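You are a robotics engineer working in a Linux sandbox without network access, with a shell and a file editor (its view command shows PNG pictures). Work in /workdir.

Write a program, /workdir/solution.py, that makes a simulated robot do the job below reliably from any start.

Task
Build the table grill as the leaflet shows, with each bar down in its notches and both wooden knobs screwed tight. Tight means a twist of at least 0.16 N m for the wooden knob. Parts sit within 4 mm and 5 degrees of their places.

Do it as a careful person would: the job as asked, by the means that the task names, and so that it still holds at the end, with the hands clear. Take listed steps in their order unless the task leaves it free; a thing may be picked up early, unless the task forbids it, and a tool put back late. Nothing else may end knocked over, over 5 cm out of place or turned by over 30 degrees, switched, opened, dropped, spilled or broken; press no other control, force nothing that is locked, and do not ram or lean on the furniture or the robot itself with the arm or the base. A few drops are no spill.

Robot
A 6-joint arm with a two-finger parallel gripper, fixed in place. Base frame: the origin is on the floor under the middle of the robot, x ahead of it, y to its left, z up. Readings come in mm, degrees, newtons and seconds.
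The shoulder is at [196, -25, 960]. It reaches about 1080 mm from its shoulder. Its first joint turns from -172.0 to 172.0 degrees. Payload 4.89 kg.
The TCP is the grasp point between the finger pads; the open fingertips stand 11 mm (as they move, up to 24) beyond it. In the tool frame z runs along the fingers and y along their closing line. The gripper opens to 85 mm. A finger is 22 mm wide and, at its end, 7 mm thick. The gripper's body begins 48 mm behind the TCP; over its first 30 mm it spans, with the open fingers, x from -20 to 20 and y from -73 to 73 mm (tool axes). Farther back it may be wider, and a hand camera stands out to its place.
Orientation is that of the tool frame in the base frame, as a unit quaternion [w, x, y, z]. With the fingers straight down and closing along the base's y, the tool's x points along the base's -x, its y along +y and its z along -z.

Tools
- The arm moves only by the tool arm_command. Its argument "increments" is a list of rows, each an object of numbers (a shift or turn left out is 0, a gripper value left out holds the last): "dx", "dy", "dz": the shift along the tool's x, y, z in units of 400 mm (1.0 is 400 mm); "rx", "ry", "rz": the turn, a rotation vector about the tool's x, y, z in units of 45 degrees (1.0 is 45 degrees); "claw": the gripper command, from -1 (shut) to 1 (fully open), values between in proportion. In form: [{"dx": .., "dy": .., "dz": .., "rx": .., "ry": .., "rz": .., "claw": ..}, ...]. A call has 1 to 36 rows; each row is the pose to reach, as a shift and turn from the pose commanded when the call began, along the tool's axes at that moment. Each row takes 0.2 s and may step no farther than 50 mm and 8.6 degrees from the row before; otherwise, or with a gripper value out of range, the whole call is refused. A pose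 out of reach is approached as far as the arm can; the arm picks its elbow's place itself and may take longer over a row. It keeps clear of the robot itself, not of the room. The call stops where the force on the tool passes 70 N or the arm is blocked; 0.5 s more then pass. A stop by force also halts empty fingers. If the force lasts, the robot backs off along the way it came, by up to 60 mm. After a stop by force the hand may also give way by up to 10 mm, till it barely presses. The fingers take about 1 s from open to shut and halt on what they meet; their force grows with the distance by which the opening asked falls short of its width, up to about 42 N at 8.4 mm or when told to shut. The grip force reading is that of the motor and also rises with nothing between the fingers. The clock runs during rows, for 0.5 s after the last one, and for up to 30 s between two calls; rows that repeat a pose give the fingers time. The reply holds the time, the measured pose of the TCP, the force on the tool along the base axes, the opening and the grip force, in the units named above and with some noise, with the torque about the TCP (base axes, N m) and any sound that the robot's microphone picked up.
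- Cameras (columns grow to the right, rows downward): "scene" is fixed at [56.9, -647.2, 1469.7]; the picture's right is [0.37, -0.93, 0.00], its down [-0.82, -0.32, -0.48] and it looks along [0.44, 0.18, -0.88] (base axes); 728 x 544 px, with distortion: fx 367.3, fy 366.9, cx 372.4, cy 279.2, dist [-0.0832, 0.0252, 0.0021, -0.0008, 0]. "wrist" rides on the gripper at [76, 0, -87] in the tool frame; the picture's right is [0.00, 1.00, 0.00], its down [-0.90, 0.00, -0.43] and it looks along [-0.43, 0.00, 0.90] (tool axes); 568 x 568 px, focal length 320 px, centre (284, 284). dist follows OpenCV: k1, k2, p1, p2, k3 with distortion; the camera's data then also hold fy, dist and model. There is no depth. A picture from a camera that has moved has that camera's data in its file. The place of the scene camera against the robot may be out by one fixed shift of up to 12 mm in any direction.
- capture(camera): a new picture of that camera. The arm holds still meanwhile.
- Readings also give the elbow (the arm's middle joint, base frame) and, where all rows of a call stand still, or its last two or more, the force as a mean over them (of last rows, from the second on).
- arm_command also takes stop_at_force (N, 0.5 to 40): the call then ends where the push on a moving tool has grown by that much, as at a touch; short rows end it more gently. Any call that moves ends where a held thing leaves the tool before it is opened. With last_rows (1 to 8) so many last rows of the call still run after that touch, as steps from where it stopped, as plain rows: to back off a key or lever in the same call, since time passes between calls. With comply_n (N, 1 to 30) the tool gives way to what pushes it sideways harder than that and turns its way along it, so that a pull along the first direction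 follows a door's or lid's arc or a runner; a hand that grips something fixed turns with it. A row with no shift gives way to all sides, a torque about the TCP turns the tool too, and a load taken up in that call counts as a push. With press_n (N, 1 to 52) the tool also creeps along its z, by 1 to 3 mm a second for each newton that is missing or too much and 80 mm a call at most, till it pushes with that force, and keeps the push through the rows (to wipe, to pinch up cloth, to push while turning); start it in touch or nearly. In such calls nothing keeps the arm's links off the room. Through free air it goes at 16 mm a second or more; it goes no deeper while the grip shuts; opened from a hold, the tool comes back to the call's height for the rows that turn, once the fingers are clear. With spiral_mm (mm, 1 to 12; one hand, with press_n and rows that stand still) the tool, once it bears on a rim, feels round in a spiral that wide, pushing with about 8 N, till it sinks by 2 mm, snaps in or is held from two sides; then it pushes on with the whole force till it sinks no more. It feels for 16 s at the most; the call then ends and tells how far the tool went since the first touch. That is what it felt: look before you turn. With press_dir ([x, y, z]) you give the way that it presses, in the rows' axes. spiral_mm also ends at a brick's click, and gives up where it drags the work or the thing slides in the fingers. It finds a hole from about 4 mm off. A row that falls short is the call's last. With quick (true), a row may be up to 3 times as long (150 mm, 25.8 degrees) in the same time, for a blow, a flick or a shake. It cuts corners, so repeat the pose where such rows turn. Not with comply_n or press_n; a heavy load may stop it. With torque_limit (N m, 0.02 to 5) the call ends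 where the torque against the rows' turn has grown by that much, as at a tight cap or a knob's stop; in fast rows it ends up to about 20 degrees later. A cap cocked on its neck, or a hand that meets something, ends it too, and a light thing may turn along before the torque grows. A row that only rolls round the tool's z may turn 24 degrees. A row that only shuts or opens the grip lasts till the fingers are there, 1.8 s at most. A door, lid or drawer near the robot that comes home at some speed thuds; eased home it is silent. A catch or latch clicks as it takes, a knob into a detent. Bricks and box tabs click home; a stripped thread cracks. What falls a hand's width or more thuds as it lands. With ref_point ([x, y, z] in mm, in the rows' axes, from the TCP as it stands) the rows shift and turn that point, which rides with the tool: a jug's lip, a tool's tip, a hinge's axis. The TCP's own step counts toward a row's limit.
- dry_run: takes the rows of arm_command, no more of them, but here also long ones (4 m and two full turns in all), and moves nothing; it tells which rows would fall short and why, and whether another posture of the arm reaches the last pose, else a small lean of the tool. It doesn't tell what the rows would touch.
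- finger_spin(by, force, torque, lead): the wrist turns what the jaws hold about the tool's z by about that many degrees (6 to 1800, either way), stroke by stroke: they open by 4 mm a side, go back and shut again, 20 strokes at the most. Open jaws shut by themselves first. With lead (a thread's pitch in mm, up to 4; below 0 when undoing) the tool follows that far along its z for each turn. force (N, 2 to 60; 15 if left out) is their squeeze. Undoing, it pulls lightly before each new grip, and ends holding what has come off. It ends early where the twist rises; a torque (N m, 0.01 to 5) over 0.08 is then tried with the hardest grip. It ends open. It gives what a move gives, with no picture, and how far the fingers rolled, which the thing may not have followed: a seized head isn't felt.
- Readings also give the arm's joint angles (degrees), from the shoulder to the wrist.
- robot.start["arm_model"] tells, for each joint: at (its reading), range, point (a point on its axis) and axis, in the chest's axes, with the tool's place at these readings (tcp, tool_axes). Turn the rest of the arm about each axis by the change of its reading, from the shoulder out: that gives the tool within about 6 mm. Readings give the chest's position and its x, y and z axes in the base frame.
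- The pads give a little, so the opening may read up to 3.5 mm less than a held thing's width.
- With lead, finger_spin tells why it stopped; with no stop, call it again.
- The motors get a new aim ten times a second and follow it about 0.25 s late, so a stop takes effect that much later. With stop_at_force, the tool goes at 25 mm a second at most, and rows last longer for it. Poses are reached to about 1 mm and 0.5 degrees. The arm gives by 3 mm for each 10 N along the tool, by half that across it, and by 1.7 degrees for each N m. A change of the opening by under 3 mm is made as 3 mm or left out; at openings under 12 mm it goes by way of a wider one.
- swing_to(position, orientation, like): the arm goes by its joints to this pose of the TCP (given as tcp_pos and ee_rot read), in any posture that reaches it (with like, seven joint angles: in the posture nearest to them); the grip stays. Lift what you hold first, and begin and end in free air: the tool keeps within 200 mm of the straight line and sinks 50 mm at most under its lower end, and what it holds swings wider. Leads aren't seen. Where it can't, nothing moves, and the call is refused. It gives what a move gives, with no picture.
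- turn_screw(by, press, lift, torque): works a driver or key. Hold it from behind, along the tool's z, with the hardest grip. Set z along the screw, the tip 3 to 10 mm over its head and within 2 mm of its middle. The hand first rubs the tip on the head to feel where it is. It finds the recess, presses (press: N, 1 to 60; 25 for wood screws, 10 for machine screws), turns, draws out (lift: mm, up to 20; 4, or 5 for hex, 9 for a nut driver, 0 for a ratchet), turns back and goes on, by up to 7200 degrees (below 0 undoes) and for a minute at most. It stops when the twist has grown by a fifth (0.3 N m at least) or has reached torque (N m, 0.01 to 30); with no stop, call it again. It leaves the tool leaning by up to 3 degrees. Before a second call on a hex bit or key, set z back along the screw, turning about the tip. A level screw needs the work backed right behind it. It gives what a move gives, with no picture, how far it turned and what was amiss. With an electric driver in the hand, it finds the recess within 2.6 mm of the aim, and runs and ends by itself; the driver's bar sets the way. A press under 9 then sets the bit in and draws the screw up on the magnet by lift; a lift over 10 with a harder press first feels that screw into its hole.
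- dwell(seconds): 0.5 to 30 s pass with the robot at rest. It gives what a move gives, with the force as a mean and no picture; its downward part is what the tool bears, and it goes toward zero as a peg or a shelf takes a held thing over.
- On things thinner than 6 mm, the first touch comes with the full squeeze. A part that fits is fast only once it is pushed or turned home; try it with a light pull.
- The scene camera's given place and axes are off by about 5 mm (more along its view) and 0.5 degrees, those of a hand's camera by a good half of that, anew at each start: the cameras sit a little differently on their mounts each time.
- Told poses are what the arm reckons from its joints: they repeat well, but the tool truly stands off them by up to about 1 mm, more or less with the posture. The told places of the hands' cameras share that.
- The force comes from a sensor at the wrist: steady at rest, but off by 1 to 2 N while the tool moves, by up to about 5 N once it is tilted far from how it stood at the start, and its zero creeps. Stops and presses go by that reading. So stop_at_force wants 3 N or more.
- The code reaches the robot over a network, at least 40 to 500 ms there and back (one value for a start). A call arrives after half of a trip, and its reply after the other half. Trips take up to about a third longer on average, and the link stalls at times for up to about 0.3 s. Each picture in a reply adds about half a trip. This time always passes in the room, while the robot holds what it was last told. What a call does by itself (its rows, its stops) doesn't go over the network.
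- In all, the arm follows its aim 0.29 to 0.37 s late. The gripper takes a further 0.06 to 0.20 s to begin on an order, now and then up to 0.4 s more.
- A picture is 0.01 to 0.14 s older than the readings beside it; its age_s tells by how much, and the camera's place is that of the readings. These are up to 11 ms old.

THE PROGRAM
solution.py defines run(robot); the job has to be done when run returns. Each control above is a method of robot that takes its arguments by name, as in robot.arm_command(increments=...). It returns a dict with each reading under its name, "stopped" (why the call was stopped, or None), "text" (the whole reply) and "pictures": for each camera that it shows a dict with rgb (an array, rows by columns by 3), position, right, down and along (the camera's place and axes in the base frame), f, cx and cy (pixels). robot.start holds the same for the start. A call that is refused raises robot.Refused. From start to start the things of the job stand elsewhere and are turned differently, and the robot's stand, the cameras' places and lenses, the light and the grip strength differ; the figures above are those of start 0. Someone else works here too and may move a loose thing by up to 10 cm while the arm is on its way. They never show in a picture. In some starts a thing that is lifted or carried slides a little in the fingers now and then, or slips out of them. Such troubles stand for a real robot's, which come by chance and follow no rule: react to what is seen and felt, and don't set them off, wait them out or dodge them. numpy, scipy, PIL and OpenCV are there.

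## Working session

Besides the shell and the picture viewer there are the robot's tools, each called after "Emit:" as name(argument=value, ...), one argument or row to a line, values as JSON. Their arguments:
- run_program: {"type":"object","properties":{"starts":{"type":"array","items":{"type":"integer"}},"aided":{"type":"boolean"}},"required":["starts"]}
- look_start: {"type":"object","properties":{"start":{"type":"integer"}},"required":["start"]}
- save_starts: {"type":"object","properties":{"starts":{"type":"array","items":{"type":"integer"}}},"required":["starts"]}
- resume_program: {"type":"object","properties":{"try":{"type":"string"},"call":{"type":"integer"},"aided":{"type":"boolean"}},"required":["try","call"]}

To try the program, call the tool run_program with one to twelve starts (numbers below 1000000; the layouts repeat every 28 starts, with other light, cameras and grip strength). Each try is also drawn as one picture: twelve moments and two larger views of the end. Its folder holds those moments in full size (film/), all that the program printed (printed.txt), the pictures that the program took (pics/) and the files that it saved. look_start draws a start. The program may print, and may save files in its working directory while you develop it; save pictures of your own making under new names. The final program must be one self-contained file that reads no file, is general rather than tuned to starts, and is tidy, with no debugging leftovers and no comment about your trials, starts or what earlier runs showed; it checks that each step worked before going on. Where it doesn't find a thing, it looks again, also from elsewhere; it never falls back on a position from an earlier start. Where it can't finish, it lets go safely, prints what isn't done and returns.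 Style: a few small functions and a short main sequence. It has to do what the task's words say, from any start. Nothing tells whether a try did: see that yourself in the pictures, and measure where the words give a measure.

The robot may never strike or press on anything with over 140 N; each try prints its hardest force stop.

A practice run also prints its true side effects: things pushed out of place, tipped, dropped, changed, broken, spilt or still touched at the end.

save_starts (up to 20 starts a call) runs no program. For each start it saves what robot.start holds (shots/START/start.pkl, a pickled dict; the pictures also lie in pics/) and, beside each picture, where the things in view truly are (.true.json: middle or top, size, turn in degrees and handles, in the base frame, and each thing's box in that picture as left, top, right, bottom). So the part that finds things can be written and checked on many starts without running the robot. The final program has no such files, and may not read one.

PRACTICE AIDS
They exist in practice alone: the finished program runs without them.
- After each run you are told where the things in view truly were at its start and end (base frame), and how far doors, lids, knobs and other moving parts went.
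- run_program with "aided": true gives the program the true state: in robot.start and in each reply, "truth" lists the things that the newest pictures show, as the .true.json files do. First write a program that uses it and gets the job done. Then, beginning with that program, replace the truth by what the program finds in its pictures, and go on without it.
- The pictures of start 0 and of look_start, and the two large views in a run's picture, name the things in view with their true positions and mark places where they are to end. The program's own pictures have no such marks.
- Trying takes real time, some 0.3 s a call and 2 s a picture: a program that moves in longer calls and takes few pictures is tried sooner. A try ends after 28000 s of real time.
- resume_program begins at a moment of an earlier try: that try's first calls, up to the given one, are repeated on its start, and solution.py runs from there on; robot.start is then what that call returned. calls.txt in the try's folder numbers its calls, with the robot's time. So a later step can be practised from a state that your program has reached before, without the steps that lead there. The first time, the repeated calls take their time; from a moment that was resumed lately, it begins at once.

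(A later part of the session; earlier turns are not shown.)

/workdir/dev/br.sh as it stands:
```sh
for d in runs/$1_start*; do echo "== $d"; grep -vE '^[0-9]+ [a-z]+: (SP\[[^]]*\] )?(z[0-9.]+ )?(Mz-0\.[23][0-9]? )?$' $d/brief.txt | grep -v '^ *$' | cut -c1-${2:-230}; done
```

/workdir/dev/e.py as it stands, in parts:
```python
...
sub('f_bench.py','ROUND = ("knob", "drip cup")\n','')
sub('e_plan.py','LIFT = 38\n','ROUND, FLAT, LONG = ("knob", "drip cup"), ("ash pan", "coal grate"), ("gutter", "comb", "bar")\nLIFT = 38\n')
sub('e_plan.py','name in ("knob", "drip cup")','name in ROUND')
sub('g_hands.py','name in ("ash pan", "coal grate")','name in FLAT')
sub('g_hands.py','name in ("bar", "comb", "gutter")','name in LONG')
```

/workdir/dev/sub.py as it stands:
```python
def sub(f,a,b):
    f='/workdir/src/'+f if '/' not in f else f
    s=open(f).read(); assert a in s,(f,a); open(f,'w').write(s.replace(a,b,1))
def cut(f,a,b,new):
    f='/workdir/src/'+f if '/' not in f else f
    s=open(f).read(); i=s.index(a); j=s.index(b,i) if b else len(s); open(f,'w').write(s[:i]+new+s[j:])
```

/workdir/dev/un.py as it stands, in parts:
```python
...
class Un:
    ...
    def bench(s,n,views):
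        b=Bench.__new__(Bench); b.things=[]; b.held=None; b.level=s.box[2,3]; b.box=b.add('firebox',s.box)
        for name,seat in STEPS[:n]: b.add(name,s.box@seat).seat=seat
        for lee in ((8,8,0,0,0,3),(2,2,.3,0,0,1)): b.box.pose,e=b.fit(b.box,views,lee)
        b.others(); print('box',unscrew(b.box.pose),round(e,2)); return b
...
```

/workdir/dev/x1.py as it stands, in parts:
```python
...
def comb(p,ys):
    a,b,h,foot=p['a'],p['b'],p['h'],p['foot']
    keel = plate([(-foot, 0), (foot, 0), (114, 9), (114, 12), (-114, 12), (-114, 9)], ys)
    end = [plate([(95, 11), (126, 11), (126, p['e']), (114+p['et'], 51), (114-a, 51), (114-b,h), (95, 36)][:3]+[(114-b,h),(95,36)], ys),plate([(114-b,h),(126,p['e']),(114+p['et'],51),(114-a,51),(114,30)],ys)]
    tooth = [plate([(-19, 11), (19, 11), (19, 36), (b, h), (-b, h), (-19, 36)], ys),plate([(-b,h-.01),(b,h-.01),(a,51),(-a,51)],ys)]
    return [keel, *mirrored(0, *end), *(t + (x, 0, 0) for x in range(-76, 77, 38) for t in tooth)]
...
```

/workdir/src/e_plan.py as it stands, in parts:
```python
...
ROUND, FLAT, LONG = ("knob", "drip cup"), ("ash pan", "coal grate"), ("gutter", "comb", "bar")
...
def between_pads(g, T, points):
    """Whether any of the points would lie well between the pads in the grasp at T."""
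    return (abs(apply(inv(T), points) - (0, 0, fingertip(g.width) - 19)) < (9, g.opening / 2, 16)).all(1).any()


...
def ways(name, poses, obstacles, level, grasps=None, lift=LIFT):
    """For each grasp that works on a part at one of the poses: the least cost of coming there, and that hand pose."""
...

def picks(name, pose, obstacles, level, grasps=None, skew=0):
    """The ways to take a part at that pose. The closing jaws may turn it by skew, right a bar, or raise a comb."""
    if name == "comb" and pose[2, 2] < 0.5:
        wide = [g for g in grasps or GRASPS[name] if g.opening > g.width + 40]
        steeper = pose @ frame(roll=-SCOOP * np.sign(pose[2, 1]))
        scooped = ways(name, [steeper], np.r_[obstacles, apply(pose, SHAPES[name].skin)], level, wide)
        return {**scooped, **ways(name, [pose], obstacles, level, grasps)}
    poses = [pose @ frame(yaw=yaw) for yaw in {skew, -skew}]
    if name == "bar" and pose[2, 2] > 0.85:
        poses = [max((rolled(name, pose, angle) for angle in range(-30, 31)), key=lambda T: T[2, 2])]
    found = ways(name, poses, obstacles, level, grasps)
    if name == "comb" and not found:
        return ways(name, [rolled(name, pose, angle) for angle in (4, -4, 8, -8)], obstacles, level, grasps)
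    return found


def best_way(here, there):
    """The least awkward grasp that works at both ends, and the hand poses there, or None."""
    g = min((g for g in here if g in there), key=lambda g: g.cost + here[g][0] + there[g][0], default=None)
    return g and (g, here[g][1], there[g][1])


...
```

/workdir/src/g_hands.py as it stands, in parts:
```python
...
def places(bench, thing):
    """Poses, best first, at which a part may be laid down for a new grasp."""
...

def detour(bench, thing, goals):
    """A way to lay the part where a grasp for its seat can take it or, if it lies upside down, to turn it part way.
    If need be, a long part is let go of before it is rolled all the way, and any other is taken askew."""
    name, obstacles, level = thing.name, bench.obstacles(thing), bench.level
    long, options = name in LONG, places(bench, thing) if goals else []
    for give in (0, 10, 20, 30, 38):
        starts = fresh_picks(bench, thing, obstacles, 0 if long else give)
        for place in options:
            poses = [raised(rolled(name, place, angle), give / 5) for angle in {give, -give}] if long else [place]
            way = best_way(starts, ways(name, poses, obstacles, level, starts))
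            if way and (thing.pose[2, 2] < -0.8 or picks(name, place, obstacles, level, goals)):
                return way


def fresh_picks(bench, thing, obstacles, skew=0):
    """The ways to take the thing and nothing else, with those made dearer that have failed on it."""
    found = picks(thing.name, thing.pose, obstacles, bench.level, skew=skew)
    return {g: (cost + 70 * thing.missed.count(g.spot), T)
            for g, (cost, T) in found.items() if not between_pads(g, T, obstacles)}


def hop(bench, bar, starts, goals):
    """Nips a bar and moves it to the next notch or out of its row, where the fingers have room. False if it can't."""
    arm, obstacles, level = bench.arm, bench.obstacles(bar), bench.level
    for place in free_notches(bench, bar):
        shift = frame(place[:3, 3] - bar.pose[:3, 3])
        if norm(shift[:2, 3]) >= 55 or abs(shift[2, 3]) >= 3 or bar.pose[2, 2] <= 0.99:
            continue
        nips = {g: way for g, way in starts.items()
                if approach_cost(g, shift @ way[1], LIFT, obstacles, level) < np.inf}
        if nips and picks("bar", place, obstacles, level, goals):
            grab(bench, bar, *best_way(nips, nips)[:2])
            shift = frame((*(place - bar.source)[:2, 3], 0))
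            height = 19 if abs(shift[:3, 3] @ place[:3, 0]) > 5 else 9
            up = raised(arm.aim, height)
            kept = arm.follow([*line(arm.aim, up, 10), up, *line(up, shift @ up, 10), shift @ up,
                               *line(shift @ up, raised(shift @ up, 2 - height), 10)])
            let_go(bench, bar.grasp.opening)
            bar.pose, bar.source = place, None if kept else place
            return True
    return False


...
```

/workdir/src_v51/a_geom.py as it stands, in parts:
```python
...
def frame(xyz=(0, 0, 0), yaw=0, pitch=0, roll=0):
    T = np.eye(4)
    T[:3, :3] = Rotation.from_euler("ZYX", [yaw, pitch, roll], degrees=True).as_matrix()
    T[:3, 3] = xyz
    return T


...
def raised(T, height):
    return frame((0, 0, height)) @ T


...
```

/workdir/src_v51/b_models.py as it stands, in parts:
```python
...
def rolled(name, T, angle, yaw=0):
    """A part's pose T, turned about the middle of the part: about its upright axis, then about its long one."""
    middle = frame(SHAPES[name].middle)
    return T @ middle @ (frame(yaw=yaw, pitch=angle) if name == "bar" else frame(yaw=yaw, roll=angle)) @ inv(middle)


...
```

Emit:
run_program(
  starts=[1036,0,1009,42,50,80],
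  aided=true,
)

```text
start 1036: the program ran to its end; ended at 1334 s after 411 calls; force stops 0; side effects: none; picture: runs/056_start1036/film.png
truly, at the start (base frame, mm): grill firebox middle [802.0, -349.0, 793.0], turned -122.0 degrees; ash pan middle [959.0, -25.0, 759.0], turned -107.0 degrees; coal grate middle [1116.0, -149.0, 760.0], turned 52.0 degrees; notched comb middle [638.0, -214.0, 781.0], turned -142.0 degrees; notched comb middle [662.0, -244.0, 781.0], turned -142.0 degrees; grill bar middle [654.0, -610.0, 791.0], turned -135.0 degrees; grill bar middle [627.0, -637.0, 791.0], turned -135.0 degrees; grill bar middle [601.0, -664.0, 791.0], turned -135.0 degrees; grill bar middle [574.0, -691.0, 791.0], turned -135.0 degrees; grill bar middle [547.0, -718.0, 791.0], turned -135.0 degrees; grill bar middle [520.0, -745.0, 791.0], turned -135.0 degrees; drip cup middle [506.0, -425.0, 765.0], turned -46.0 degrees; fat gutter middle [399.0, -425.0, 759.0], turned -139.0 degrees; wooden knob middle [501.0, -311.0, 766.0], turned 128.0 degrees; wooden knob middle [417.0, -604.0, 766.0], turned -41.0 degrees
truly, at the end (base frame, mm): grill firebox middle [802.0, -349.0, 793.0], turned -122.0 degrees; ash pan middle [822.0, -362.0, 791.0], turned -122.0 degrees; coal grate middle [823.0, -362.0, 813.0], turned 58.0 degrees; notched comb middle [865.0, -388.0, 839.0], turned 58.0 degrees; notched comb middle [781.0, -335.0, 834.0], turned 58.0 degrees; grill bar middle [872.0, -281.0, 853.0], turned -122.0 degrees; grill bar middle [853.0, -313.0, 853.0], turned -122.0 degrees; grill bar middle [833.0, -346.0, 853.0], turned -122.0 degrees; grill bar middle [812.0, -377.0, 853.0], turned -122.0 degrees; grill bar middle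 [792.0, -410.0, 853.0], turned -122.0 degrees; grill bar middle [772.0, -442.0, 853.0], turned -122.0 degrees; drip cup middle [741.0, -311.0, 793.0], turned -19.0 degrees; fat gutter middle [740.0, -311.0, 827.0], turned -122.0 degrees; wooden knob middle [906.0, -229.0, 839.0], turned 96.0 degrees; wooden knob middle [738.0, -496.0, 839.0], turned -130.0 degrees; comb stand middle [650.0, -229.0, 758.0], turned -142.0 degrees
The grill is built.

start 0: the program ran to its end; ended at 1233 s after 412 calls; force stops 0; side effects: none; picture: runs/056_start0/film.png
truly, at the start (base frame, mm): grill firebox middle [802.0, -349.0, 793.0], turned -122.0 degrees; ash pan middle [959.0, -25.0, 759.0], turned -107.0 degrees; coal grate middle [1116.0, -149.0, 760.0], turned 52.0 degrees; notched comb middle [638.0, -214.0, 781.0], turned -142.0 degrees; notched comb middle [662.0, -244.0, 781.0], turned -142.0 degrees; grill bar middle [654.0, -610.0, 791.0], turned -135.0 degrees; grill bar middle [627.0, -637.0, 791.0], turned -135.0 degrees; grill bar middle [601.0, -664.0, 791.0], turned -135.0 degrees; grill bar middle [574.0, -691.0, 791.0], turned -135.0 degrees; grill bar middle [547.0, -718.0, 791.0], turned -135.0 degrees; grill bar middle [520.0, -745.0, 791.0], turned -135.0 degrees; drip cup middle [506.0, -425.0, 765.0], turned -46.0 degrees; fat gutter middle [399.0, -425.0, 759.0], turned -139.0 degrees; wooden knob middle [501.0, -311.0, 766.0], turned 128.0 degrees; wooden knob middle [417.0, -604.0, 766.0], turned -41.0 degrees
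truly, at the end (base frame, mm): grill firebox middle [801.0, -350.0, 793.0], turned -122.0 degrees; ash pan middle [821.0, -362.0, 791.0], turned -122.0 degrees; coal grate middle [822.0, -363.0, 813.0], turned 58.0 degrees; notched comb middle [864.0, -389.0, 840.0], turned 58.0 degrees; notched comb middle [780.0, -336.0, 834.0], turned 58.0 degrees; grill bar middle [872.0, -281.0, 853.0], turned -122.0 degrees; grill bar middle [852.0, -314.0, 853.0], turned -122.0 degrees; grill bar middle [832.0, -346.0, 853.0], turned -122.0 degrees; grill bar middle [811.0, -378.0, 853.0], turned -122.0 degrees; grill bar middle [791.0, -410.0, 853.0], turned -122.0 degrees; grill bar middle [771.0, -442.0, 853.0], turned -122.0 degrees; drip cup middle [740.0, -311.0, 793.0], turned -18.0 degrees; fat gutter middle [740.0, -311.0, 827.0], turned -122.0 degrees; wooden knob middle [906.0, -229.0, 839.0], turned 115.0 degrees; wooden knob middle [738.0, -496.0, 839.0], turned -131.0 degrees; comb stand middle [650.0, -229.0, 758.0], turned -142.0 degrees
The grill is built.

start 1009: the program ran to its end; ended at 1213 s after 400 calls; force stops 0; side effects: none; picture: runs/056_start1009/film.png
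truly, at the start (base frame, mm): grill firebox middle [877.0, 42.0, 793.0], turned 84.0 degrees; ash pan middle [736.0, 490.0, 759.0], turned 63.0 degrees; coal grate middle [1000.0, 471.0, 760.0], turned -143.0 degrees; notched comb middle [652.0, 114.0, 781.0], turned -88.0 degrees; notched comb middle [690.0, 115.0, 781.0], turned -88.0 degrees; grill bar middle [880.0, -195.0, 791.0], turned -93.0 degrees; grill bar middle [878.0, -233.0, 791.0], turned -93.0 degrees; grill bar middle [876.0, -271.0, 791.0], turned -93.0 degrees; grill bar middle [874.0, -309.0, 791.0], turned -93.0 degrees; grill bar middle [872.0, -347.0, 791.0], turned -93.0 degrees; grill bar middle [870.0, -385.0, 791.0], turned -93.0 degrees; drip cup middle [741.0, -229.0, 765.0], turned -104.0 degrees; fat gutter middle [659.0, -217.0, 759.0], turned 88.0 degrees; wooden knob middle [796.0, -458.0, 766.0], turned -7.0 degrees; wooden knob middle [713.0, -394.0, 766.0], turned -172.0 degrees
truly, at the end (base frame, mm): grill firebox middle [877.0, 41.0, 793.0], turned 84.0 degrees; ash pan middle [853.0, 44.0, 791.0], turned 84.0 degrees; coal grate middle [853.0, 44.0, 813.0], turned -96.0 degrees; notched comb middle [803.0, 49.0, 839.0], turned -96.0 degrees; notched comb middle [903.0, 39.0, 834.0], turned -96.0 degrees; grill bar middle [844.0, -51.0, 853.0], turned -96.0 degrees; grill bar middle [848.0, -13.0, 853.0], turned -96.0 degrees; grill bar middle [852.0, 25.0, 853.0], turned -96.0 degrees; grill bar middle [855.0, 63.0, 853.0], turned -96.0 degrees; grill bar middle [859.0, 100.0, 853.0], turned -96.0 degrees; grill bar middle [863.0, 138.0, 853.0], turned -96.0 degrees; fat gutter middle [950.0, 34.0, 827.0], turned 84.0 degrees; wooden knob middle [869.0, 201.0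, 839.0], turned -74.0 degrees; wooden knob middle [836.0, -113.0, 839.0], turned -135.0 degrees; comb stand middle [671.0, 114.0, 758.0], turned -88.0 degrees; leaflet middle [1134.0, 102.0, 883.0], turned -97.0 degrees
The grill is built.

start 42: the program ran to its end; ended at 1255 s after 414 calls; force stops 0; side effects: none; picture: runs/056_start42/film.png
truly, at the start (base frame, mm): grill firebox middle [887.0, 190.0, 793.0], turned -80.0 degrees; ash pan middle [732.0, 504.0, 759.0], turned -77.0 degrees; coal grate middle [974.0, 528.0, 760.0], turned -14.0 degrees; notched comb middle [660.0, 186.0, 781.0], turned -104.0 degrees; notched comb middle [696.0, 176.0, 781.0], turned -104.0 degrees; grill bar middle [869.0, -99.0, 791.0], turned -90.0 degrees; grill bar middle [870.0, -137.0, 791.0], turned -90.0 degrees; grill bar middle [870.0, -175.0, 791.0], turned -90.0 degrees; grill bar middle [870.0, -213.0, 791.0], turned -90.0 degrees; grill bar middle [870.0, -251.0, 791.0], turned -90.0 degrees; grill bar middle [870.0, -289.0, 791.0], turned -90.0 degrees; drip cup middle [701.0, -34.0, 765.0], turned -123.0 degrees; fat gutter middle [636.0, -230.0, 759.0], turned -99.0 degrees; wooden knob middle [705.0, -182.0, 766.0], turned 69.0 degrees; wooden knob middle [711.0, -288.0, 766.0], turned 166.0 degrees; comb stand middle [678.0, 181.0, 758.0], turned -104.0 degrees
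truly, at the end (base frame, mm): grill firebox middle [880.0, 188.0, 793.0], turned -80.0 degrees; ash pan middle [905.0, 192.0, 791.0], turned -80.0 degrees; coal grate middle [905.0, 192.0, 813.0], turned 100.0 degrees; notched comb middle [954.0, 201.0, 839.0], turned 100.0 degrees; notched comb middle [855.0, 183.0, 834.0], turned 100.0 degrees; grill bar middle [887.0, 286.0, 853.0], turned -80.0 degrees; grill bar middle [894.0, 248.0, 853.0], turned -80.0 degrees; grill bar middle [901.0, 211.0, 853.0], turned -80.0 degrees; grill bar middle [907.0, 173.0, 853.0], turned -80.0 degrees; grill bar middle [913.0, 136.0, 853.0], turned -80.0 degrees; grill bar middle [920.0, 99.0, 853.0], turned -80.0 degrees; drip cup middle [808.0, 175.0, 793.0], turned -95.0 degrees; fat gutter middle [809.0, 176.0, 827.0], turned -80.0 degrees; wooden knob middle [878.0, 348.0, 839.0], turned 151.0 degrees; wooden knob middle [931.0, 36.0, 839.0], turned -89.0 degrees; comb stand middle [678.0, 181.0, 758.0], turned -104.0 degrees
The grill is built.

start 50: the program ran to its end; ended at 1363 s after 443 calls; force stops 0; side effects: none; picture: runs/056_start50/film.png
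truly, at the start (base frame, mm): grill firebox middle [854.0, 249.0, 793.0], turned -99.0 degrees; ash pan middle [649.0, 634.0, 759.0], turned 98.0 degrees; coal grate middle [910.0, 633.0, 760.0], turned 165.0 degrees; notched comb middle [604.0, 239.0, 781.0], turned -102.0 degrees; notched comb middle [641.0, 231.0, 781.0], turned -102.0 degrees; grill bar middle [806.0, 9.0, 791.0], turned -85.0 degrees; grill bar middle [809.0, -29.0, 791.0], turned -85.0 degrees; grill bar middle [813.0, -67.0, 791.0], turned -85.0 degrees; grill bar middle [816.0, -105.0, 791.0], turned -85.0 degrees; grill bar middle [819.0, -143.0, 791.0], turned -85.0 degrees; grill bar middle [822.0, -181.0, 791.0], turned -85.0 degrees; drip cup middle [659.0, 29.0, 765.0], turned -18.0 degrees; fat gutter middle [592.0, -94.0, 759.0], turned -92.0 degrees; wooden knob middle [645.0, -49.0, 772.0], turned -88.0 degrees; wooden knob middle [874.0, -307.0, 766.0], turned 8.0 degrees
truly, at the end (base frame, mm): grill firebox middle [855.0, 229.0, 793.0], turned -82.0 degrees; ash pan middle [880.0, 232.0, 791.0], turned 98.0 degrees; coal grate middle [880.0, 233.0, 813.0], turned 98.0 degrees; notched comb middle [930.0, 239.0, 839.0], turned 98.0 degrees; notched comb middle [830.0, 226.0, 834.0], turned 97.0 degrees; grill bar middle [866.0, 326.0, 853.0], turned -83.0 degrees; grill bar middle [872.0, 289.0, 853.0], turned -83.0 degrees; grill bar middle [877.0, 251.0, 853.0], turned -83.0 degrees; grill bar middle [882.0, 214.0, 853.0], turned -83.0 degrees; grill bar middle [887.0, 176.0, 853.0], turned -83.0 degrees; grill bar middle [892.0, 138.0, 853.0], turned -83.0 degrees; drip cup middle [784.0, 219.0, 793.0], turned -7.0 degrees; fat gutter middle [783.0, 219.0, 827.0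], turned -82.0 degrees; wooden knob middle [901.0, 76.0, 839.0], turned -69.0 degrees; wooden knob middle [859.0, 389.0, 839.0], turned -61.0 degrees; comb stand middle [622.0, 235.0, 758.0], turned -102.0 degrees
Setback: the jaws missed the coal grate
Setback: the jaws missed the coal grate
The grill is built.

start 80: the program ran to its end; ended at 1283 s after 433 calls; force stops 0; side effects: none; picture: runs/056_start80/film.png
truly, at the start (base frame, mm): grill firebox middle [895.0, 152.0, 793.0], turned -93.0 degrees; ash pan middle [753.0, 531.0, 759.0], turned -115.0 degrees; coal grate middle [988.0, 511.0, 760.0], turned -110.0 degrees; notched comb middle [712.0, 252.0, 781.0], turned -95.0 degrees; notched comb middle [750.0, 248.0, 781.0], turned -95.0 degrees; grill bar middle [900.0, -92.0, 791.0], turned -80.0 degrees; grill bar middle [907.0, -130.0, 791.0], turned -80.0 degrees; grill bar middle [913.0, -167.0, 791.0], turned -80.0 degrees; grill bar middle [920.0, -205.0, 791.0], turned -80.0 degrees; grill bar middle [927.0, -242.0, 791.0], turned -80.0 degrees; grill bar middle [934.0, -279.0, 791.0], turned -80.0 degrees; drip cup middle [762.0, -78.0, 765.0], turned -98.0 degrees; fat gutter middle [693.0, -106.0, 759.0], turned -88.0 degrees; wooden knob middle [754.0, -268.0, 766.0], turned 25.0 degrees; wooden knob middle [737.0, -331.0, 766.0], turned 84.0 degrees
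truly, at the end (base frame, mm): grill firebox middle [883.0, 144.0, 793.0], turned -85.0 degrees; ash pan middle [907.0, 147.0, 791.0], turned -85.0 degrees; coal grate middle [908.0, 147.0, 813.0], turned -84.0 degrees; notched comb middle [957.0, 150.0, 839.0], turned 95.0 degrees; notched comb middle [858.0, 142.0, 834.0], turned 95.0 degrees; grill bar middle [898.0, 241.0, 853.0], turned -85.0 degrees; grill bar middle [901.0, 203.0, 853.0], turned -85.0 degrees; grill bar middle [905.0, 165.0, 853.0], turned -85.0 degrees; grill bar middle [908.0, 127.0, 853.0], turned -85.0 degrees; grill bar middle [912.0, 89.0, 853.0], turned -85.0 degrees; grill bar middle [915.0, 51.0, 853.0], turned 95.0 degrees; drip cup middle [811.0, 137.0, 793.0], turned -75.0 degrees; fat gutter middle [810.0, 137.0, 827.0], turned -84.0 degrees; wooden knob middle [892.0, 304.0, 839.0], turned -78.0 degrees; wooden knob middle [922.0, -11.0, 839.0], turned 160.0 degrees; comb stand middle [731.0, 250.0, 758.0], turned -95.0 degrees
Setback: the hand met something above the coal grate
Setback: the jaws missed the coal grate
The grill is built.
```

```bash
cd /workdir; sh dev/br.sh 056 | grep -v 'bar: z3[0-9.]* HOP *$'; python dev/chk.py 056
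```

```text
== runs/056_start0
SURVEY 
28 knob: DETOUR SETDOWN z16.0 
42 knob: TUM[1.5,1.2,-0.1],tilt90/90 z74.4 Mz-0.28 
132 grate: DETOUR HAUL 
141 grate: TUM[0.8,1.4,-0.4],tilt0/1 z52.9 
END 412 t1233 cpu165
== runs/056_start1009
SURVEY 
61 knob: T(-1,1,-3;-0) z74.5 Mz-0.3 
117 grate: DETOUR SETDOWN z0.2 
131 grate: TUM[1.7,-1.6,-0.7],tilt0/1 z53.2 
END 400 t1213 cpu139
== runs/056_start1036
SURVEY 
28 knob: DETOUR SETDOWN z15.8 
42 knob: TUM[-1.2,0.3,-0.3],tilt90/90 z74.5 Mz-0.3 
131 grate: DETOUR HAUL 
140 grate: TUM[-2.1,0.1,-0.9],tilt0/1 z53.6 
252 bar: T(2,-1,3;-2) z101.6 
282 bar: SLID71/79(0,0,-1,0,0,0) z102.3 
END 411 t1334 cpu164
== runs/056_start42
SURVEY 
28 knob: DRAG z74.6 Mz-0.29 
73 knob: z74.8 Mz-0.26 V70/74(3,6,-4,1,0,-4) 
130 grate: DETOUR SETDOWN z0.8 
145 grate: TUM[0.8,0.3,-1.9],tilt0/1 z53.0 
END 414 t1255 cpu140
== runs/056_start50
SURVEY 
28 knob: DRAG DRAG z73.4 Mz-0.27 
135 grate: DETOUR !!143 the jaws missed the coal grate 
143 grate: TUM[-0.9,-1.,-1.2],tilt0/1 DETOUR !!157 the jaws missed the coal grate 
157 grate: TUM[-0.8,-1.2,-1.3],tilt0/1 DETOUR HAUL 
172 grate: TUM[-0.9,-1.2,-1.3],tilt0/1 z53.0 
423 bar: T(3,-1,2;-1) z102.1 
END 443 t1363 cpu181
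== runs/056_start80
SURVEY 
28 knob: DRAG z74.0 Mz-0.28 
124 grate: DETOUR !!131 the hand met something above the coal grate 
131 grate: TUM[-0.7,-2.,-1.3],tilt0/1 DETOUR !!143 the jaws missed the coal grate 
143 grate: TUM[-1.1,-1.8,-1.8],tilt0/1 DETOUR HAUL 
158 grate: TUM[-1.,-1.4,-1.2],tilt0/1 z53.1 
202 gutter: H81/86(0,0,-3,0,-2,0) z68.1 
240 comb: SP[-1.4,-0.7,-0.1] SITS83/75 z67.8 
303 bar: H76/81(0,0,-1,0,-1,0) z102.4 
333 bar: T(2,-1,2;-0) SLID72/79(0,0,0,0,-1,0) z101.7 
END 433 t1283 cpu175
056_start0  pan 1.3/0/0  gra 0.3/0/0  cup 0.5/0/0  gut 0.5/0/0  com 1.3/0/0  kno 0.8/0/0  bar 1.9/0/3
056_start1009  pan 0.7/0/0  gra 0.7/0/0  cup 0.4/0/0  gut 0.6/0/0  com 0.8/0/0  kno 1.1/0/0  bar 1.4/0/3
056_start1036  pan 0.7/0/0  gra 0.3/0/0  cup 0.9/0/0  gut 0.9/0/0  com 0.7/0/0  kno 0.9/0/0  bar 1.5/0/3
056_start42  pan 0.9/0/0  gra 0.9/0/0  cup 0.7/0/0  gut 0.9/0/0  com 0.7/0/0  kno 0.9/0/0  bar 0.9/0/3
056_start50  pan 0.8/0/0  gra 1.0/0/0  cup 1.1/0/0  gut 0.2/0/0  com 1.2/1/0  kno 1.0/0/0  bar 0.7/1/3
056_start80  pan 0.8/0/0  gra 0.9/1/0  cup 0.4/0/0  gut 0.5/1/0  com 1.0/0/0  kno 0.8/0/0  bar 1.5/0/3
```

```bash
cd /workdir; awk '$1>=135 && $1<=185' runs/056_start50/log.txt | cut -c1-190 | grep -v ' fit ' ; echo; awk '$1>=124 && $1<=165' runs/056_start80/log.txt | cut -c1-190| grep -v ' fit '
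```

```text
135  633 build_in coal grate 
138  639 sight coal grate True true[-0.6 -1.4 -1.3] tilt0 cpu0
138  639 detour coal grate goals 16 found True cpu6
138  639   grasp 8 w14.4 lean 38 slant -0 q6 -14
138  639 take coal grate  
142  655     arm_co stop_a=5 [898.7 621.9 783.2] F [ 0.7  0.3 -0.1] Mz -0.01 w 29.6 
143  657     arm_co [899.2 622.  788.1] F [-3.5 -3.2  8.7] Mz 0.3 w 18.9 
143  657 !! MISHAP take the jaws missed the coal grate
143  657 build_in coal grate 
144  659     arm_co [899.2 621.8 789.7] F [ 0.2  0.1 -0.8] Mz -0.06 w 26.5 
152  678 tumbled true[-0.9,-1.,-1.2],tilt0/1 cpu10
152  678 sight coal grate True true[-0.9 -1.  -1.2] tilt0 cpu11
152  678 detour coal grate goals 16 found True cpu7
152  678   grasp 10 w14.4 lean 42 slant -0 q6 -5
152  678 take coal grate  
156  708     arm_co stop_a=5 [898.3 630.  782.3] F [ 0.4 -0.4  0.5] Mz 0.01 w 29.6 
157  709     arm_co [897.9 630.3 785.9] F [-0.9 -0.7  6.6] Mz 0.28 w 19.5 
157  709 !! MISHAP take the jaws missed the coal grate
157  709 build_in coal grate 
158  712     arm_co [897.4 630.5 787.4] F [ 0.9 -0.3 -0.2] Mz 0.02 w 26.0 
166  730 tumbled true[-0.8,-1.2,-1.3],tilt0/1 cpu10
166  730 sight coal grate True true[-0.8 -1.2 -1.3] tilt0 cpu10
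166  730 detour coal grate goals 16 found False cpu6
166  730 haul coal grate  
170  761     arm_co stop_a=5 [873.2 601.7 780.3] F [0.6 0.1 0.9] Mz 0.01 w 0.0 row 26: the force on the tool
171  765     arm_co press_=12 [791.8 546.6 780.2] F [ 5.5  2.5 10.7] Mz -0.02 w 0.0 
172  766 build_in coal grate 
173  768     arm_co [790.5 545.3 798.2] F [ 0.6  0.1 -0.2] Mz -0.02 w 8.0 
181  786 tumbled true[-0.9,-1.2,-1.3],tilt0/1 cpu11
181  786 sight coal grate True true[-0.9 -1.2 -1.3] tilt0 cpu11
181  786   grasp 3 w14.4 lean 20 slant -0 q6 -16
181  786 take coal grate  
185  809     arm_co stop_a=5 [832.1 582.7 783.1] F [ 0.3 -0.1  0.1] Mz 0.01 w 29.6 

124  592 build_in coal grate 
127  597 sight coal grate True true[-1.5 -1.7 -1.3] tilt0 cpu0
127  597 detour coal grate goals 16 found True cpu5
127  597   grasp 10 w14.4 lean 42 slant -0 q6 3
127  597 take coal grate  
131  611     arm_co stop_a=5 [972.1 507.6 794.5] F [-1.1  1.3  1.5] Mz -0.14 w 29.1 row 11: the force on the tool
131  611 !! MISHAP take the hand met something above the coal grate
131  611 build_in coal grate 
138  627 tumbled true[-0.7,-2.,-1.3],tilt0/1 cpu10
138  627 sight coal grate True true[-0.7 -2.  -1.3] tilt0 cpu10
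138  627 detour coal grate goals 16 found True cpu5
138  627   grasp 23 w39 lean 38 slant 0 q6 -10
138  627 take coal grate  
142  654     arm_co stop_a=5 [976.  503.9 781.9] F [-1.7  1.   1.4] Mz -0.17 w 54.0 
143  656     arm_co [976.3 504.  791.9] F [-5.4 -0.2 14.9] Mz -0.19 w 0.0 
143  656 !! MISHAP take the jaws missed the coal grate
143  656 build_in coal grate 
144  658     arm_co [975.9 503.8 791.8] F [-1.7  1.3  1.1] Mz -0.19 w 8.1 
152  675 tumbled true[-1.1,-1.8,-1.8],tilt0/1 cpu11
152  675 sight coal grate True true[-1.1 -1.8 -1.8] tilt0 cpu11
152  675 detour coal grate goals 16 found False cpu5
152  675 haul coal grate  
156  706     arm_co stop_a=5 [934.3 471.5 780.2] F [-2.2  0.3  2.5] Mz -0.06 w 0.0 row 26: the force on the tool
157  711     arm_co press_=12 [810.7 436.8 779.9] F [ 1.2  2.1 11.5] Mz -0.07 w 0.0 
158  712 build_in coal grate 
159  714     arm_co [809.  436.6 797.7] F [-1.   0.8  0.4] Mz -0.07 w 8.1 
```

```bash
cd /workdir; cat dev/far.py; cat dev/sub.py; head -40 dev/sim.py
```

```text
# planning only: flat parts moved by up to 100 mm. usage: far.py "range(28)" n
from p1 import *
def job(a):
    s,k=a; rng=np.random.default_rng(100*s+k); th,B=layout(s); t0=time.time(); b=Bench.__new__(Bench); b.things=[]; b.held=None; b.level=750
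    for n,T in th: b.add(n,T)
    b.box=next(t for t in b.things if t.name=='firebox')
    b.ground=np.vstack([apply(T,SHAPES[n].points)[:,:2] for n,T in th if n not in('firebox','leaflet','rack','stand')])
    if not in_reach(outward(b.box.pose,1)):
        g=nearer_place(b); b.box.pose=b.box.pose if g is None else g
    for name,seat in STEPS[:3]: (b.loose(name) or [b.add(name,frame())])[0].seat=seat
    if not b.loose('coal grate'): return 'nograte'
    name,seat=STEPS[3]; t=b.loose(name)[0]; L=lambda T:'%.0f'%np.degrees(np.arccos(-T[2,2]*.99999)); obs=b.obstacles(t)
    while k:
        T=frame(apply(frame(yaw=bearing(t.pose)+rng.uniform(-90,90)),(rng.uniform(60,100),0,0)))@t.pose@frame(yaw=rng.uniform(-30,30))
        if cdist(apply(T,t.shape.points[::4])[:,:2],obs[::4,:2]).min()>8: t.pose=T; break
    out=f'{s}.{k} r{radius(t.pose):.0f}:'; goals=ways_to_seat(name,b.box.pose,seat,obs,750)
    for _ in range(4):
        direct=best_way(*(fresh_picks(b,t,obs),goals))
        if direct: out+=f' direct{L(direct[1])}'; break
        if way:=detour(b,t,goals): out+=f' detour{L(way[1])}'; t.pose=way[2]@inv(way[0].pose); continue
        if not (sl:=best_slide(b,t)): out+=f' FAIL presses {len(presses(b,t))} slides {len(free_slides(b,t))}'; break
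        g,sh=sl; d=apply(inv(frame(apply(t.pose,t.shape.middle),np.degrees(np.arctan2(sh[1,3],sh[0,3]))))@g.pose,(0,0,24))
        out+=f' haul{L(g.pose)}/{norm(sh[:2,3]):.0f}mm({d[0]:.0f},{d[1]:.0f})'; t.pose=sh@t.pose
    return out+f' t={time.time()-t0:.0f}'
if __name__=='__main__':
    from multiprocessing import Pool
    for r in Pool(2).imap(job,[(s,k) for s in eval(sys.argv[1]) for k in range(int(sys.argv[2]))]): print(r,flush=True)
def sub(f,a,b):
    f='/workdir/src/'+f if '/' not in f else f
    s=open(f).read(); assert a in s,(f,a); open(f,'w').write(s.replace(a,b,1))
def cut(f,a,b,new):
    f='/workdir/src/'+f if '/' not in f else f
    s=open(f).read(); i=s.index(a); j=s.index(b,i) if b else len(s); open(f,'w').write(s[:i]+new+s[j:])
# geometry-only run through the whole job for each layout
from p1 import *
def job(s):
    th,B=layout(s); t0=time.time(); b=Bench.__new__(Bench); b.things=[]; b.held=None; b.level=750
    for n,T in th: b.add(n,T)
    b.box=next(t for t in b.things if t.name=='firebox')
    b.ground=np.vstack([apply(T,SHAPES[n].points)[:,:2] for n,T in th if n not in('firebox','leaflet','rack','stand')])
    out=f'{s}:'; L=lambda T:'%.0f'%np.degrees(np.arccos(-T[2,2]*.99999))
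    if not in_reach(outward(b.box.pose,1)):
        g=nearer_place(b); out+=' NODRAG' if g is None else ' drag%.0f'%norm((g-b.box.pose)[:2,3]); b.box.pose=b.box.pose if g is None else g
    for name,seat in STEPS:
        if len(sys.argv)>2 and name.split()[-1] not in sys.argv[2].split(',') :
            th=sorted(b.loose(name),key=lambda t:norm((t.pose-b.box.pose)[:2,3]))
            if th: th[0].seat=seat
            continue
        for _ in range(3):
            way=None
            for t in in_order(b,name):
                obs=b.obstacles(t); goals=ways_to_seat(name,b.box.pose,seat,obs,750)
                starts=fresh_picks(b,t,obs); direct=best_way(starts,goals)
                way=direct or detour(b,t,goals)
                if way: break
                out+=f' [{name} goals {len(goals)}]'
            if not way: out+=f' FAIL {name}'; break
            g,a,z=way
            if direct:
                if g.cost>=40 or max(int(L(a)),int(L(z)))>25: out+=f' {name.split()[-1][:3]}{L(a)}>{L(z)}'+(f'C{g.cost:.0f}' if g.cost>=40 else '')
                t.seat=seat; break
            out+=f' ({name.split()[-1][:3]} {L(a)}>{L(z)} w{g.width})'; t.pose=z@inv(g.pose)
        if name=='knob' and not ways('knob',[b.box.pose@raised(seat,8)],b.obstacles(t),750,GRASPS['knob'][:2]): out+=' NOSPIN'
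    return out+f' t={time.time()-t0:.0f}'
if __name__=='__main__':
    from multiprocessing import Pool
    for r in Pool(2).imap(job,eval(sys.argv[1])): print(r,flush=True)
```

```bash
cd /workdir; export OMP_NUM_THREADS=1 OPENBLAS_NUM_THREADS=1; cp -r src src_v56; (cd dev; timeout 560 python far.py "range(28)" 4 > /tmp/far_before.txt); grep -c . /tmp/far_before.txt; grep -E 'FAIL|detour|haul' /tmp/far_before.txt
```

```text
112
0.0 r1066: haul25/100mm(69,17) direct20 t=7
0.1 r1164: FAIL presses 0 slides 51 t=8
0.2 r1120: FAIL presses 0 slides 58 t=8
0.3 r1087: haul33/130mm(51,-50) direct10 t=6
1.0 r1051: detour38 direct0 t=6
1.1 r1067: detour42 direct0 t=5
1.2 r1094: haul15/130mm(111,5) direct20 t=6
1.3 r1109: haul25/160mm(99,-0) direct10 t=6
2.1 r1031: detour38 direct0 t=5
2.2 r1094: haul33/130mm(48,-13) direct20 t=6
2.3 r1073: haul25/100mm(69,-17) direct20 t=5
3.1 r1048: detour45 direct0 t=6
5.2 r1045: detour38 direct0 t=6
5.3 r1078: haul33/130mm(62,-35) direct10 t=7
6.1 r1032: detour30 direct0 t=6
6.2 r1073: haul15/100mm(99,-51) direct20 t=7
6.3 r1045: detour42 direct0 t=6
7.3 r1081: haul33/130mm(49,-13) direct10 t=10
9.1 r1060: detour38 direct0 t=6
11.2 r1047: detour42 direct0 t=6
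11.3 r1046: detour38 direct0 t=6
13.2 r1079: haul25/130mm(69,17) direct20 t=8
13.3 r1049: detour42 direct0 t=7
14.0 r1056: detour45 direct0 t=8
14.1 r1107: haul33/160mm(71,1) direct10 t=9
14.2 r1132: haul25/160mm(111,-5) direct20 t=9
14.3 r1118: haul33/160mm(69,-17) direct20 t=9
16.0 r1024: detour30 direct0 t=10
16.1 r1084: haul15/130mm(111,5) direct10 t=11
17.1 r1111: haul52/160mm(62,-35) direct10 t=9
17.2 r1095: haul33/130mm(69,17) direct20 t=9
17.3 r1065: detour42 direct0 t=8
18.1 r1092: haul33/130mm(49,-13) direct20 t=13
18.3 r1122: haul33/160mm(51,99) direct20 t=13
22.0 r1060: detour38 direct0 t=10
22.1 r1109: haul25/160mm(111,-5) direct20 t=11
22.2 r1132: haul42/160mm(62,-35) direct20 t=10
22.3 r1126: haul33/160mm(93,-60) direct20 t=11
23.1 r1082: haul25/130mm(71,1) direct20 t=9
23.2 r1055: detour38 direct0 t=9
23.3 r1078: haul25/130mm(71,1) direct10 t=10
24.0 r1059: detour42 direct0 t=9
24.1 r1118: haul25/160mm(109,-24) direct10 t=10
24.2 r1140: haul33/190mm(111,5) direct10 t=10
24.3 r1143: haul33/190mm(51,99) direct30 t=12
26.1 r1066: haul25/100mm(69,-17) direct20 t=11
26.2 r1042: detour42 direct0 t=10
26.3 r1073: haul25/100mm(51,-0) direct20 t=11
27.1 r1070: detour42 direct0 t=8
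```

```bash
cd /workdir; export OMP_NUM_THREADS=1 OPENBLAS_NUM_THREADS=1; python - <<'E'
import sys; sys.path.insert(0,'dev')
from sub import *
cut('g_hands.py','def detour(','def hop(','''def detour(bench, thing, goals):
    """A way to lay the part where a grasp for its seat can take it or, if it lies upside down, to turn it part way.
    If need be, a long part is let go of before it is rolled all the way."""
    name, obstacles, level = thing.name, bench.obstacles(thing), bench.level
    starts, options = fresh_picks(bench, thing, obstacles), places(bench, thing) if goals else []
    for give, place in product((0, 10, 20, 30, 38) if name in LONG else (0,), options):
        poses = [raised(rolled(name, place, angle), give / 5) for angle in {give, -give}]
        way = best_way(starts, ways(name, poses, obstacles, level, starts))
        if way and (thing.pose[2, 2] < -0.8 or picks(name, place, obstacles, level, goals)):
            return way


def fresh_picks(bench, thing, obstacles):
    """The ways to take the thing and nothing else, with those made dearer that have failed on it."""
    found = picks(thing.name, thing.pose, obstacles, bench.level)
    return {g: (cost + 70 * thing.missed.count(g.spot), T)
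            for g, (cost, T) in found.items() if not between_pads(g, T, obstacles)}


''')
sub('e_plan.py','''def picks(name, pose, obstacles, level, grasps=None, skew=0):
    """The ways to take a part at that pose. The closing jaws may turn it by skew, right a bar, or raise a comb."""''','''def picks(name, pose, obstacles, level, grasps=None):
    """The ways to take a part at that pose. The closing jaws may right a bar, or raise a comb."""''')
sub('e_plan.py','''    poses = [pose @ frame(yaw=yaw) for yaw in {skew, -skew}]
    if name == "bar" and pose[2, 2] > 0.85:
        poses = [max((rolled(name, pose, angle) for angle in range(-30, 31)), key=lambda T: T[2, 2])]
    found = ways(name, poses, obstacles, level, grasps)
''','''    if name == "bar" and pose[2, 2] > 0.85:
        pose = max((rolled(name, pose, angle) for angle in range(-30, 31)), key=lambda T: T[2, 2])
    found = ways(name, [pose], obstacles, level, grasps)
''')
E
sh dev/mk.sh; head -12 dev/p1.py; (cd dev; timeout 560 python far.py "range(28)" 4 > /tmp/far_after.txt); diff <(sed 's/ t=.*//' /tmp/far_before.txt) <(sed 's/ t=.*//' /tmp/far_after.txt) | grep '^[<>]'
```

```text
from lib import *
def layout(s):
    t=json.load(open(f'/workdir/shots/{s}/pics/000_scene.true.json'))['things']
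    th=[pose_from_truth(x) for x in t if x['name'] in NAMES and x['name']!='leaflet']
    B=[T for n,T in th if n=='firebox'][0]
    for n,m,z in(('rack','bar',30),('stand','comb',6)):
        P=[T for k,T in th if k==m]; T=P[0].copy(); T[:3,3]=np.mean([p[:3,3] for p in P],0)-(0,0,z); th.append((n,T))
    return th,B
def cloud(th): return np.vstack([apply(T,SHAPES[n].skin) for n,T in th])
def job(s):
    th,B=layout(s); t=time.time()
    th=[x for x in th if x[0] not in('knob','ash pan')]+[('knob',B@frame((x,0,66))) for x in(-158,158)]
< 1.0 r1051: detour38 direct0
< 1.1 r1067: detour42 direct0
> 1.0 r1051: haul15/100mm(99,0) direct10
> 1.1 r1067: haul15/100mm(111,5) direct20
< 2.1 r1031: detour38 direct0
> 2.1 r1031: haul15/70mm(71,1) direct20
< 3.1 r1048: detour45 direct0
> 3.1 r1048: haul25/100mm(49,-13) direct20
< 5.2 r1045: detour38 direct0
> 5.2 r1045: haul25/70mm(51,0) direct20
< 6.3 r1045: detour42 direct0
> 6.3 r1045: haul25/100mm(48,-13) direct10
< 9.1 r1060: detour38 direct0
> 9.1 r1060: haul15/100mm(111,5) direct20
< 11.2 r1047: detour42 direct0
< 11.3 r1046: detour38 direct0
> 11.2 r1047: haul25/100mm(49,-13) direct20
> 11.3 r1046: haul15/100mm(69,17) direct20
< 13.3 r1049: detour42 direct0
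< 14.0 r1056: detour45 direct0
> 13.3 r1049: haul15/100mm(71,-1) direct10
> 14.0 r1056: haul15/100mm(111,-5) direct20
< 17.3 r1065: detour42 direct0
> 17.3 r1065: haul25/100mm(49,13) direct20
< 22.0 r1060: detour38 direct0
> 22.0 r1060: haul25/100mm(71,1) direct20
< 23.2 r1055: detour38 direct0
> 23.2 r1055: haul25/100mm(69,-17) direct10
< 24.0 r1059: detour42 direct0
> 24.0 r1059: haul42/100mm(71,-1) direct20
< 27.1 r1070: detour42 direct0
> 27.1 r1070: haul15/100mm(111,5) direct20
```

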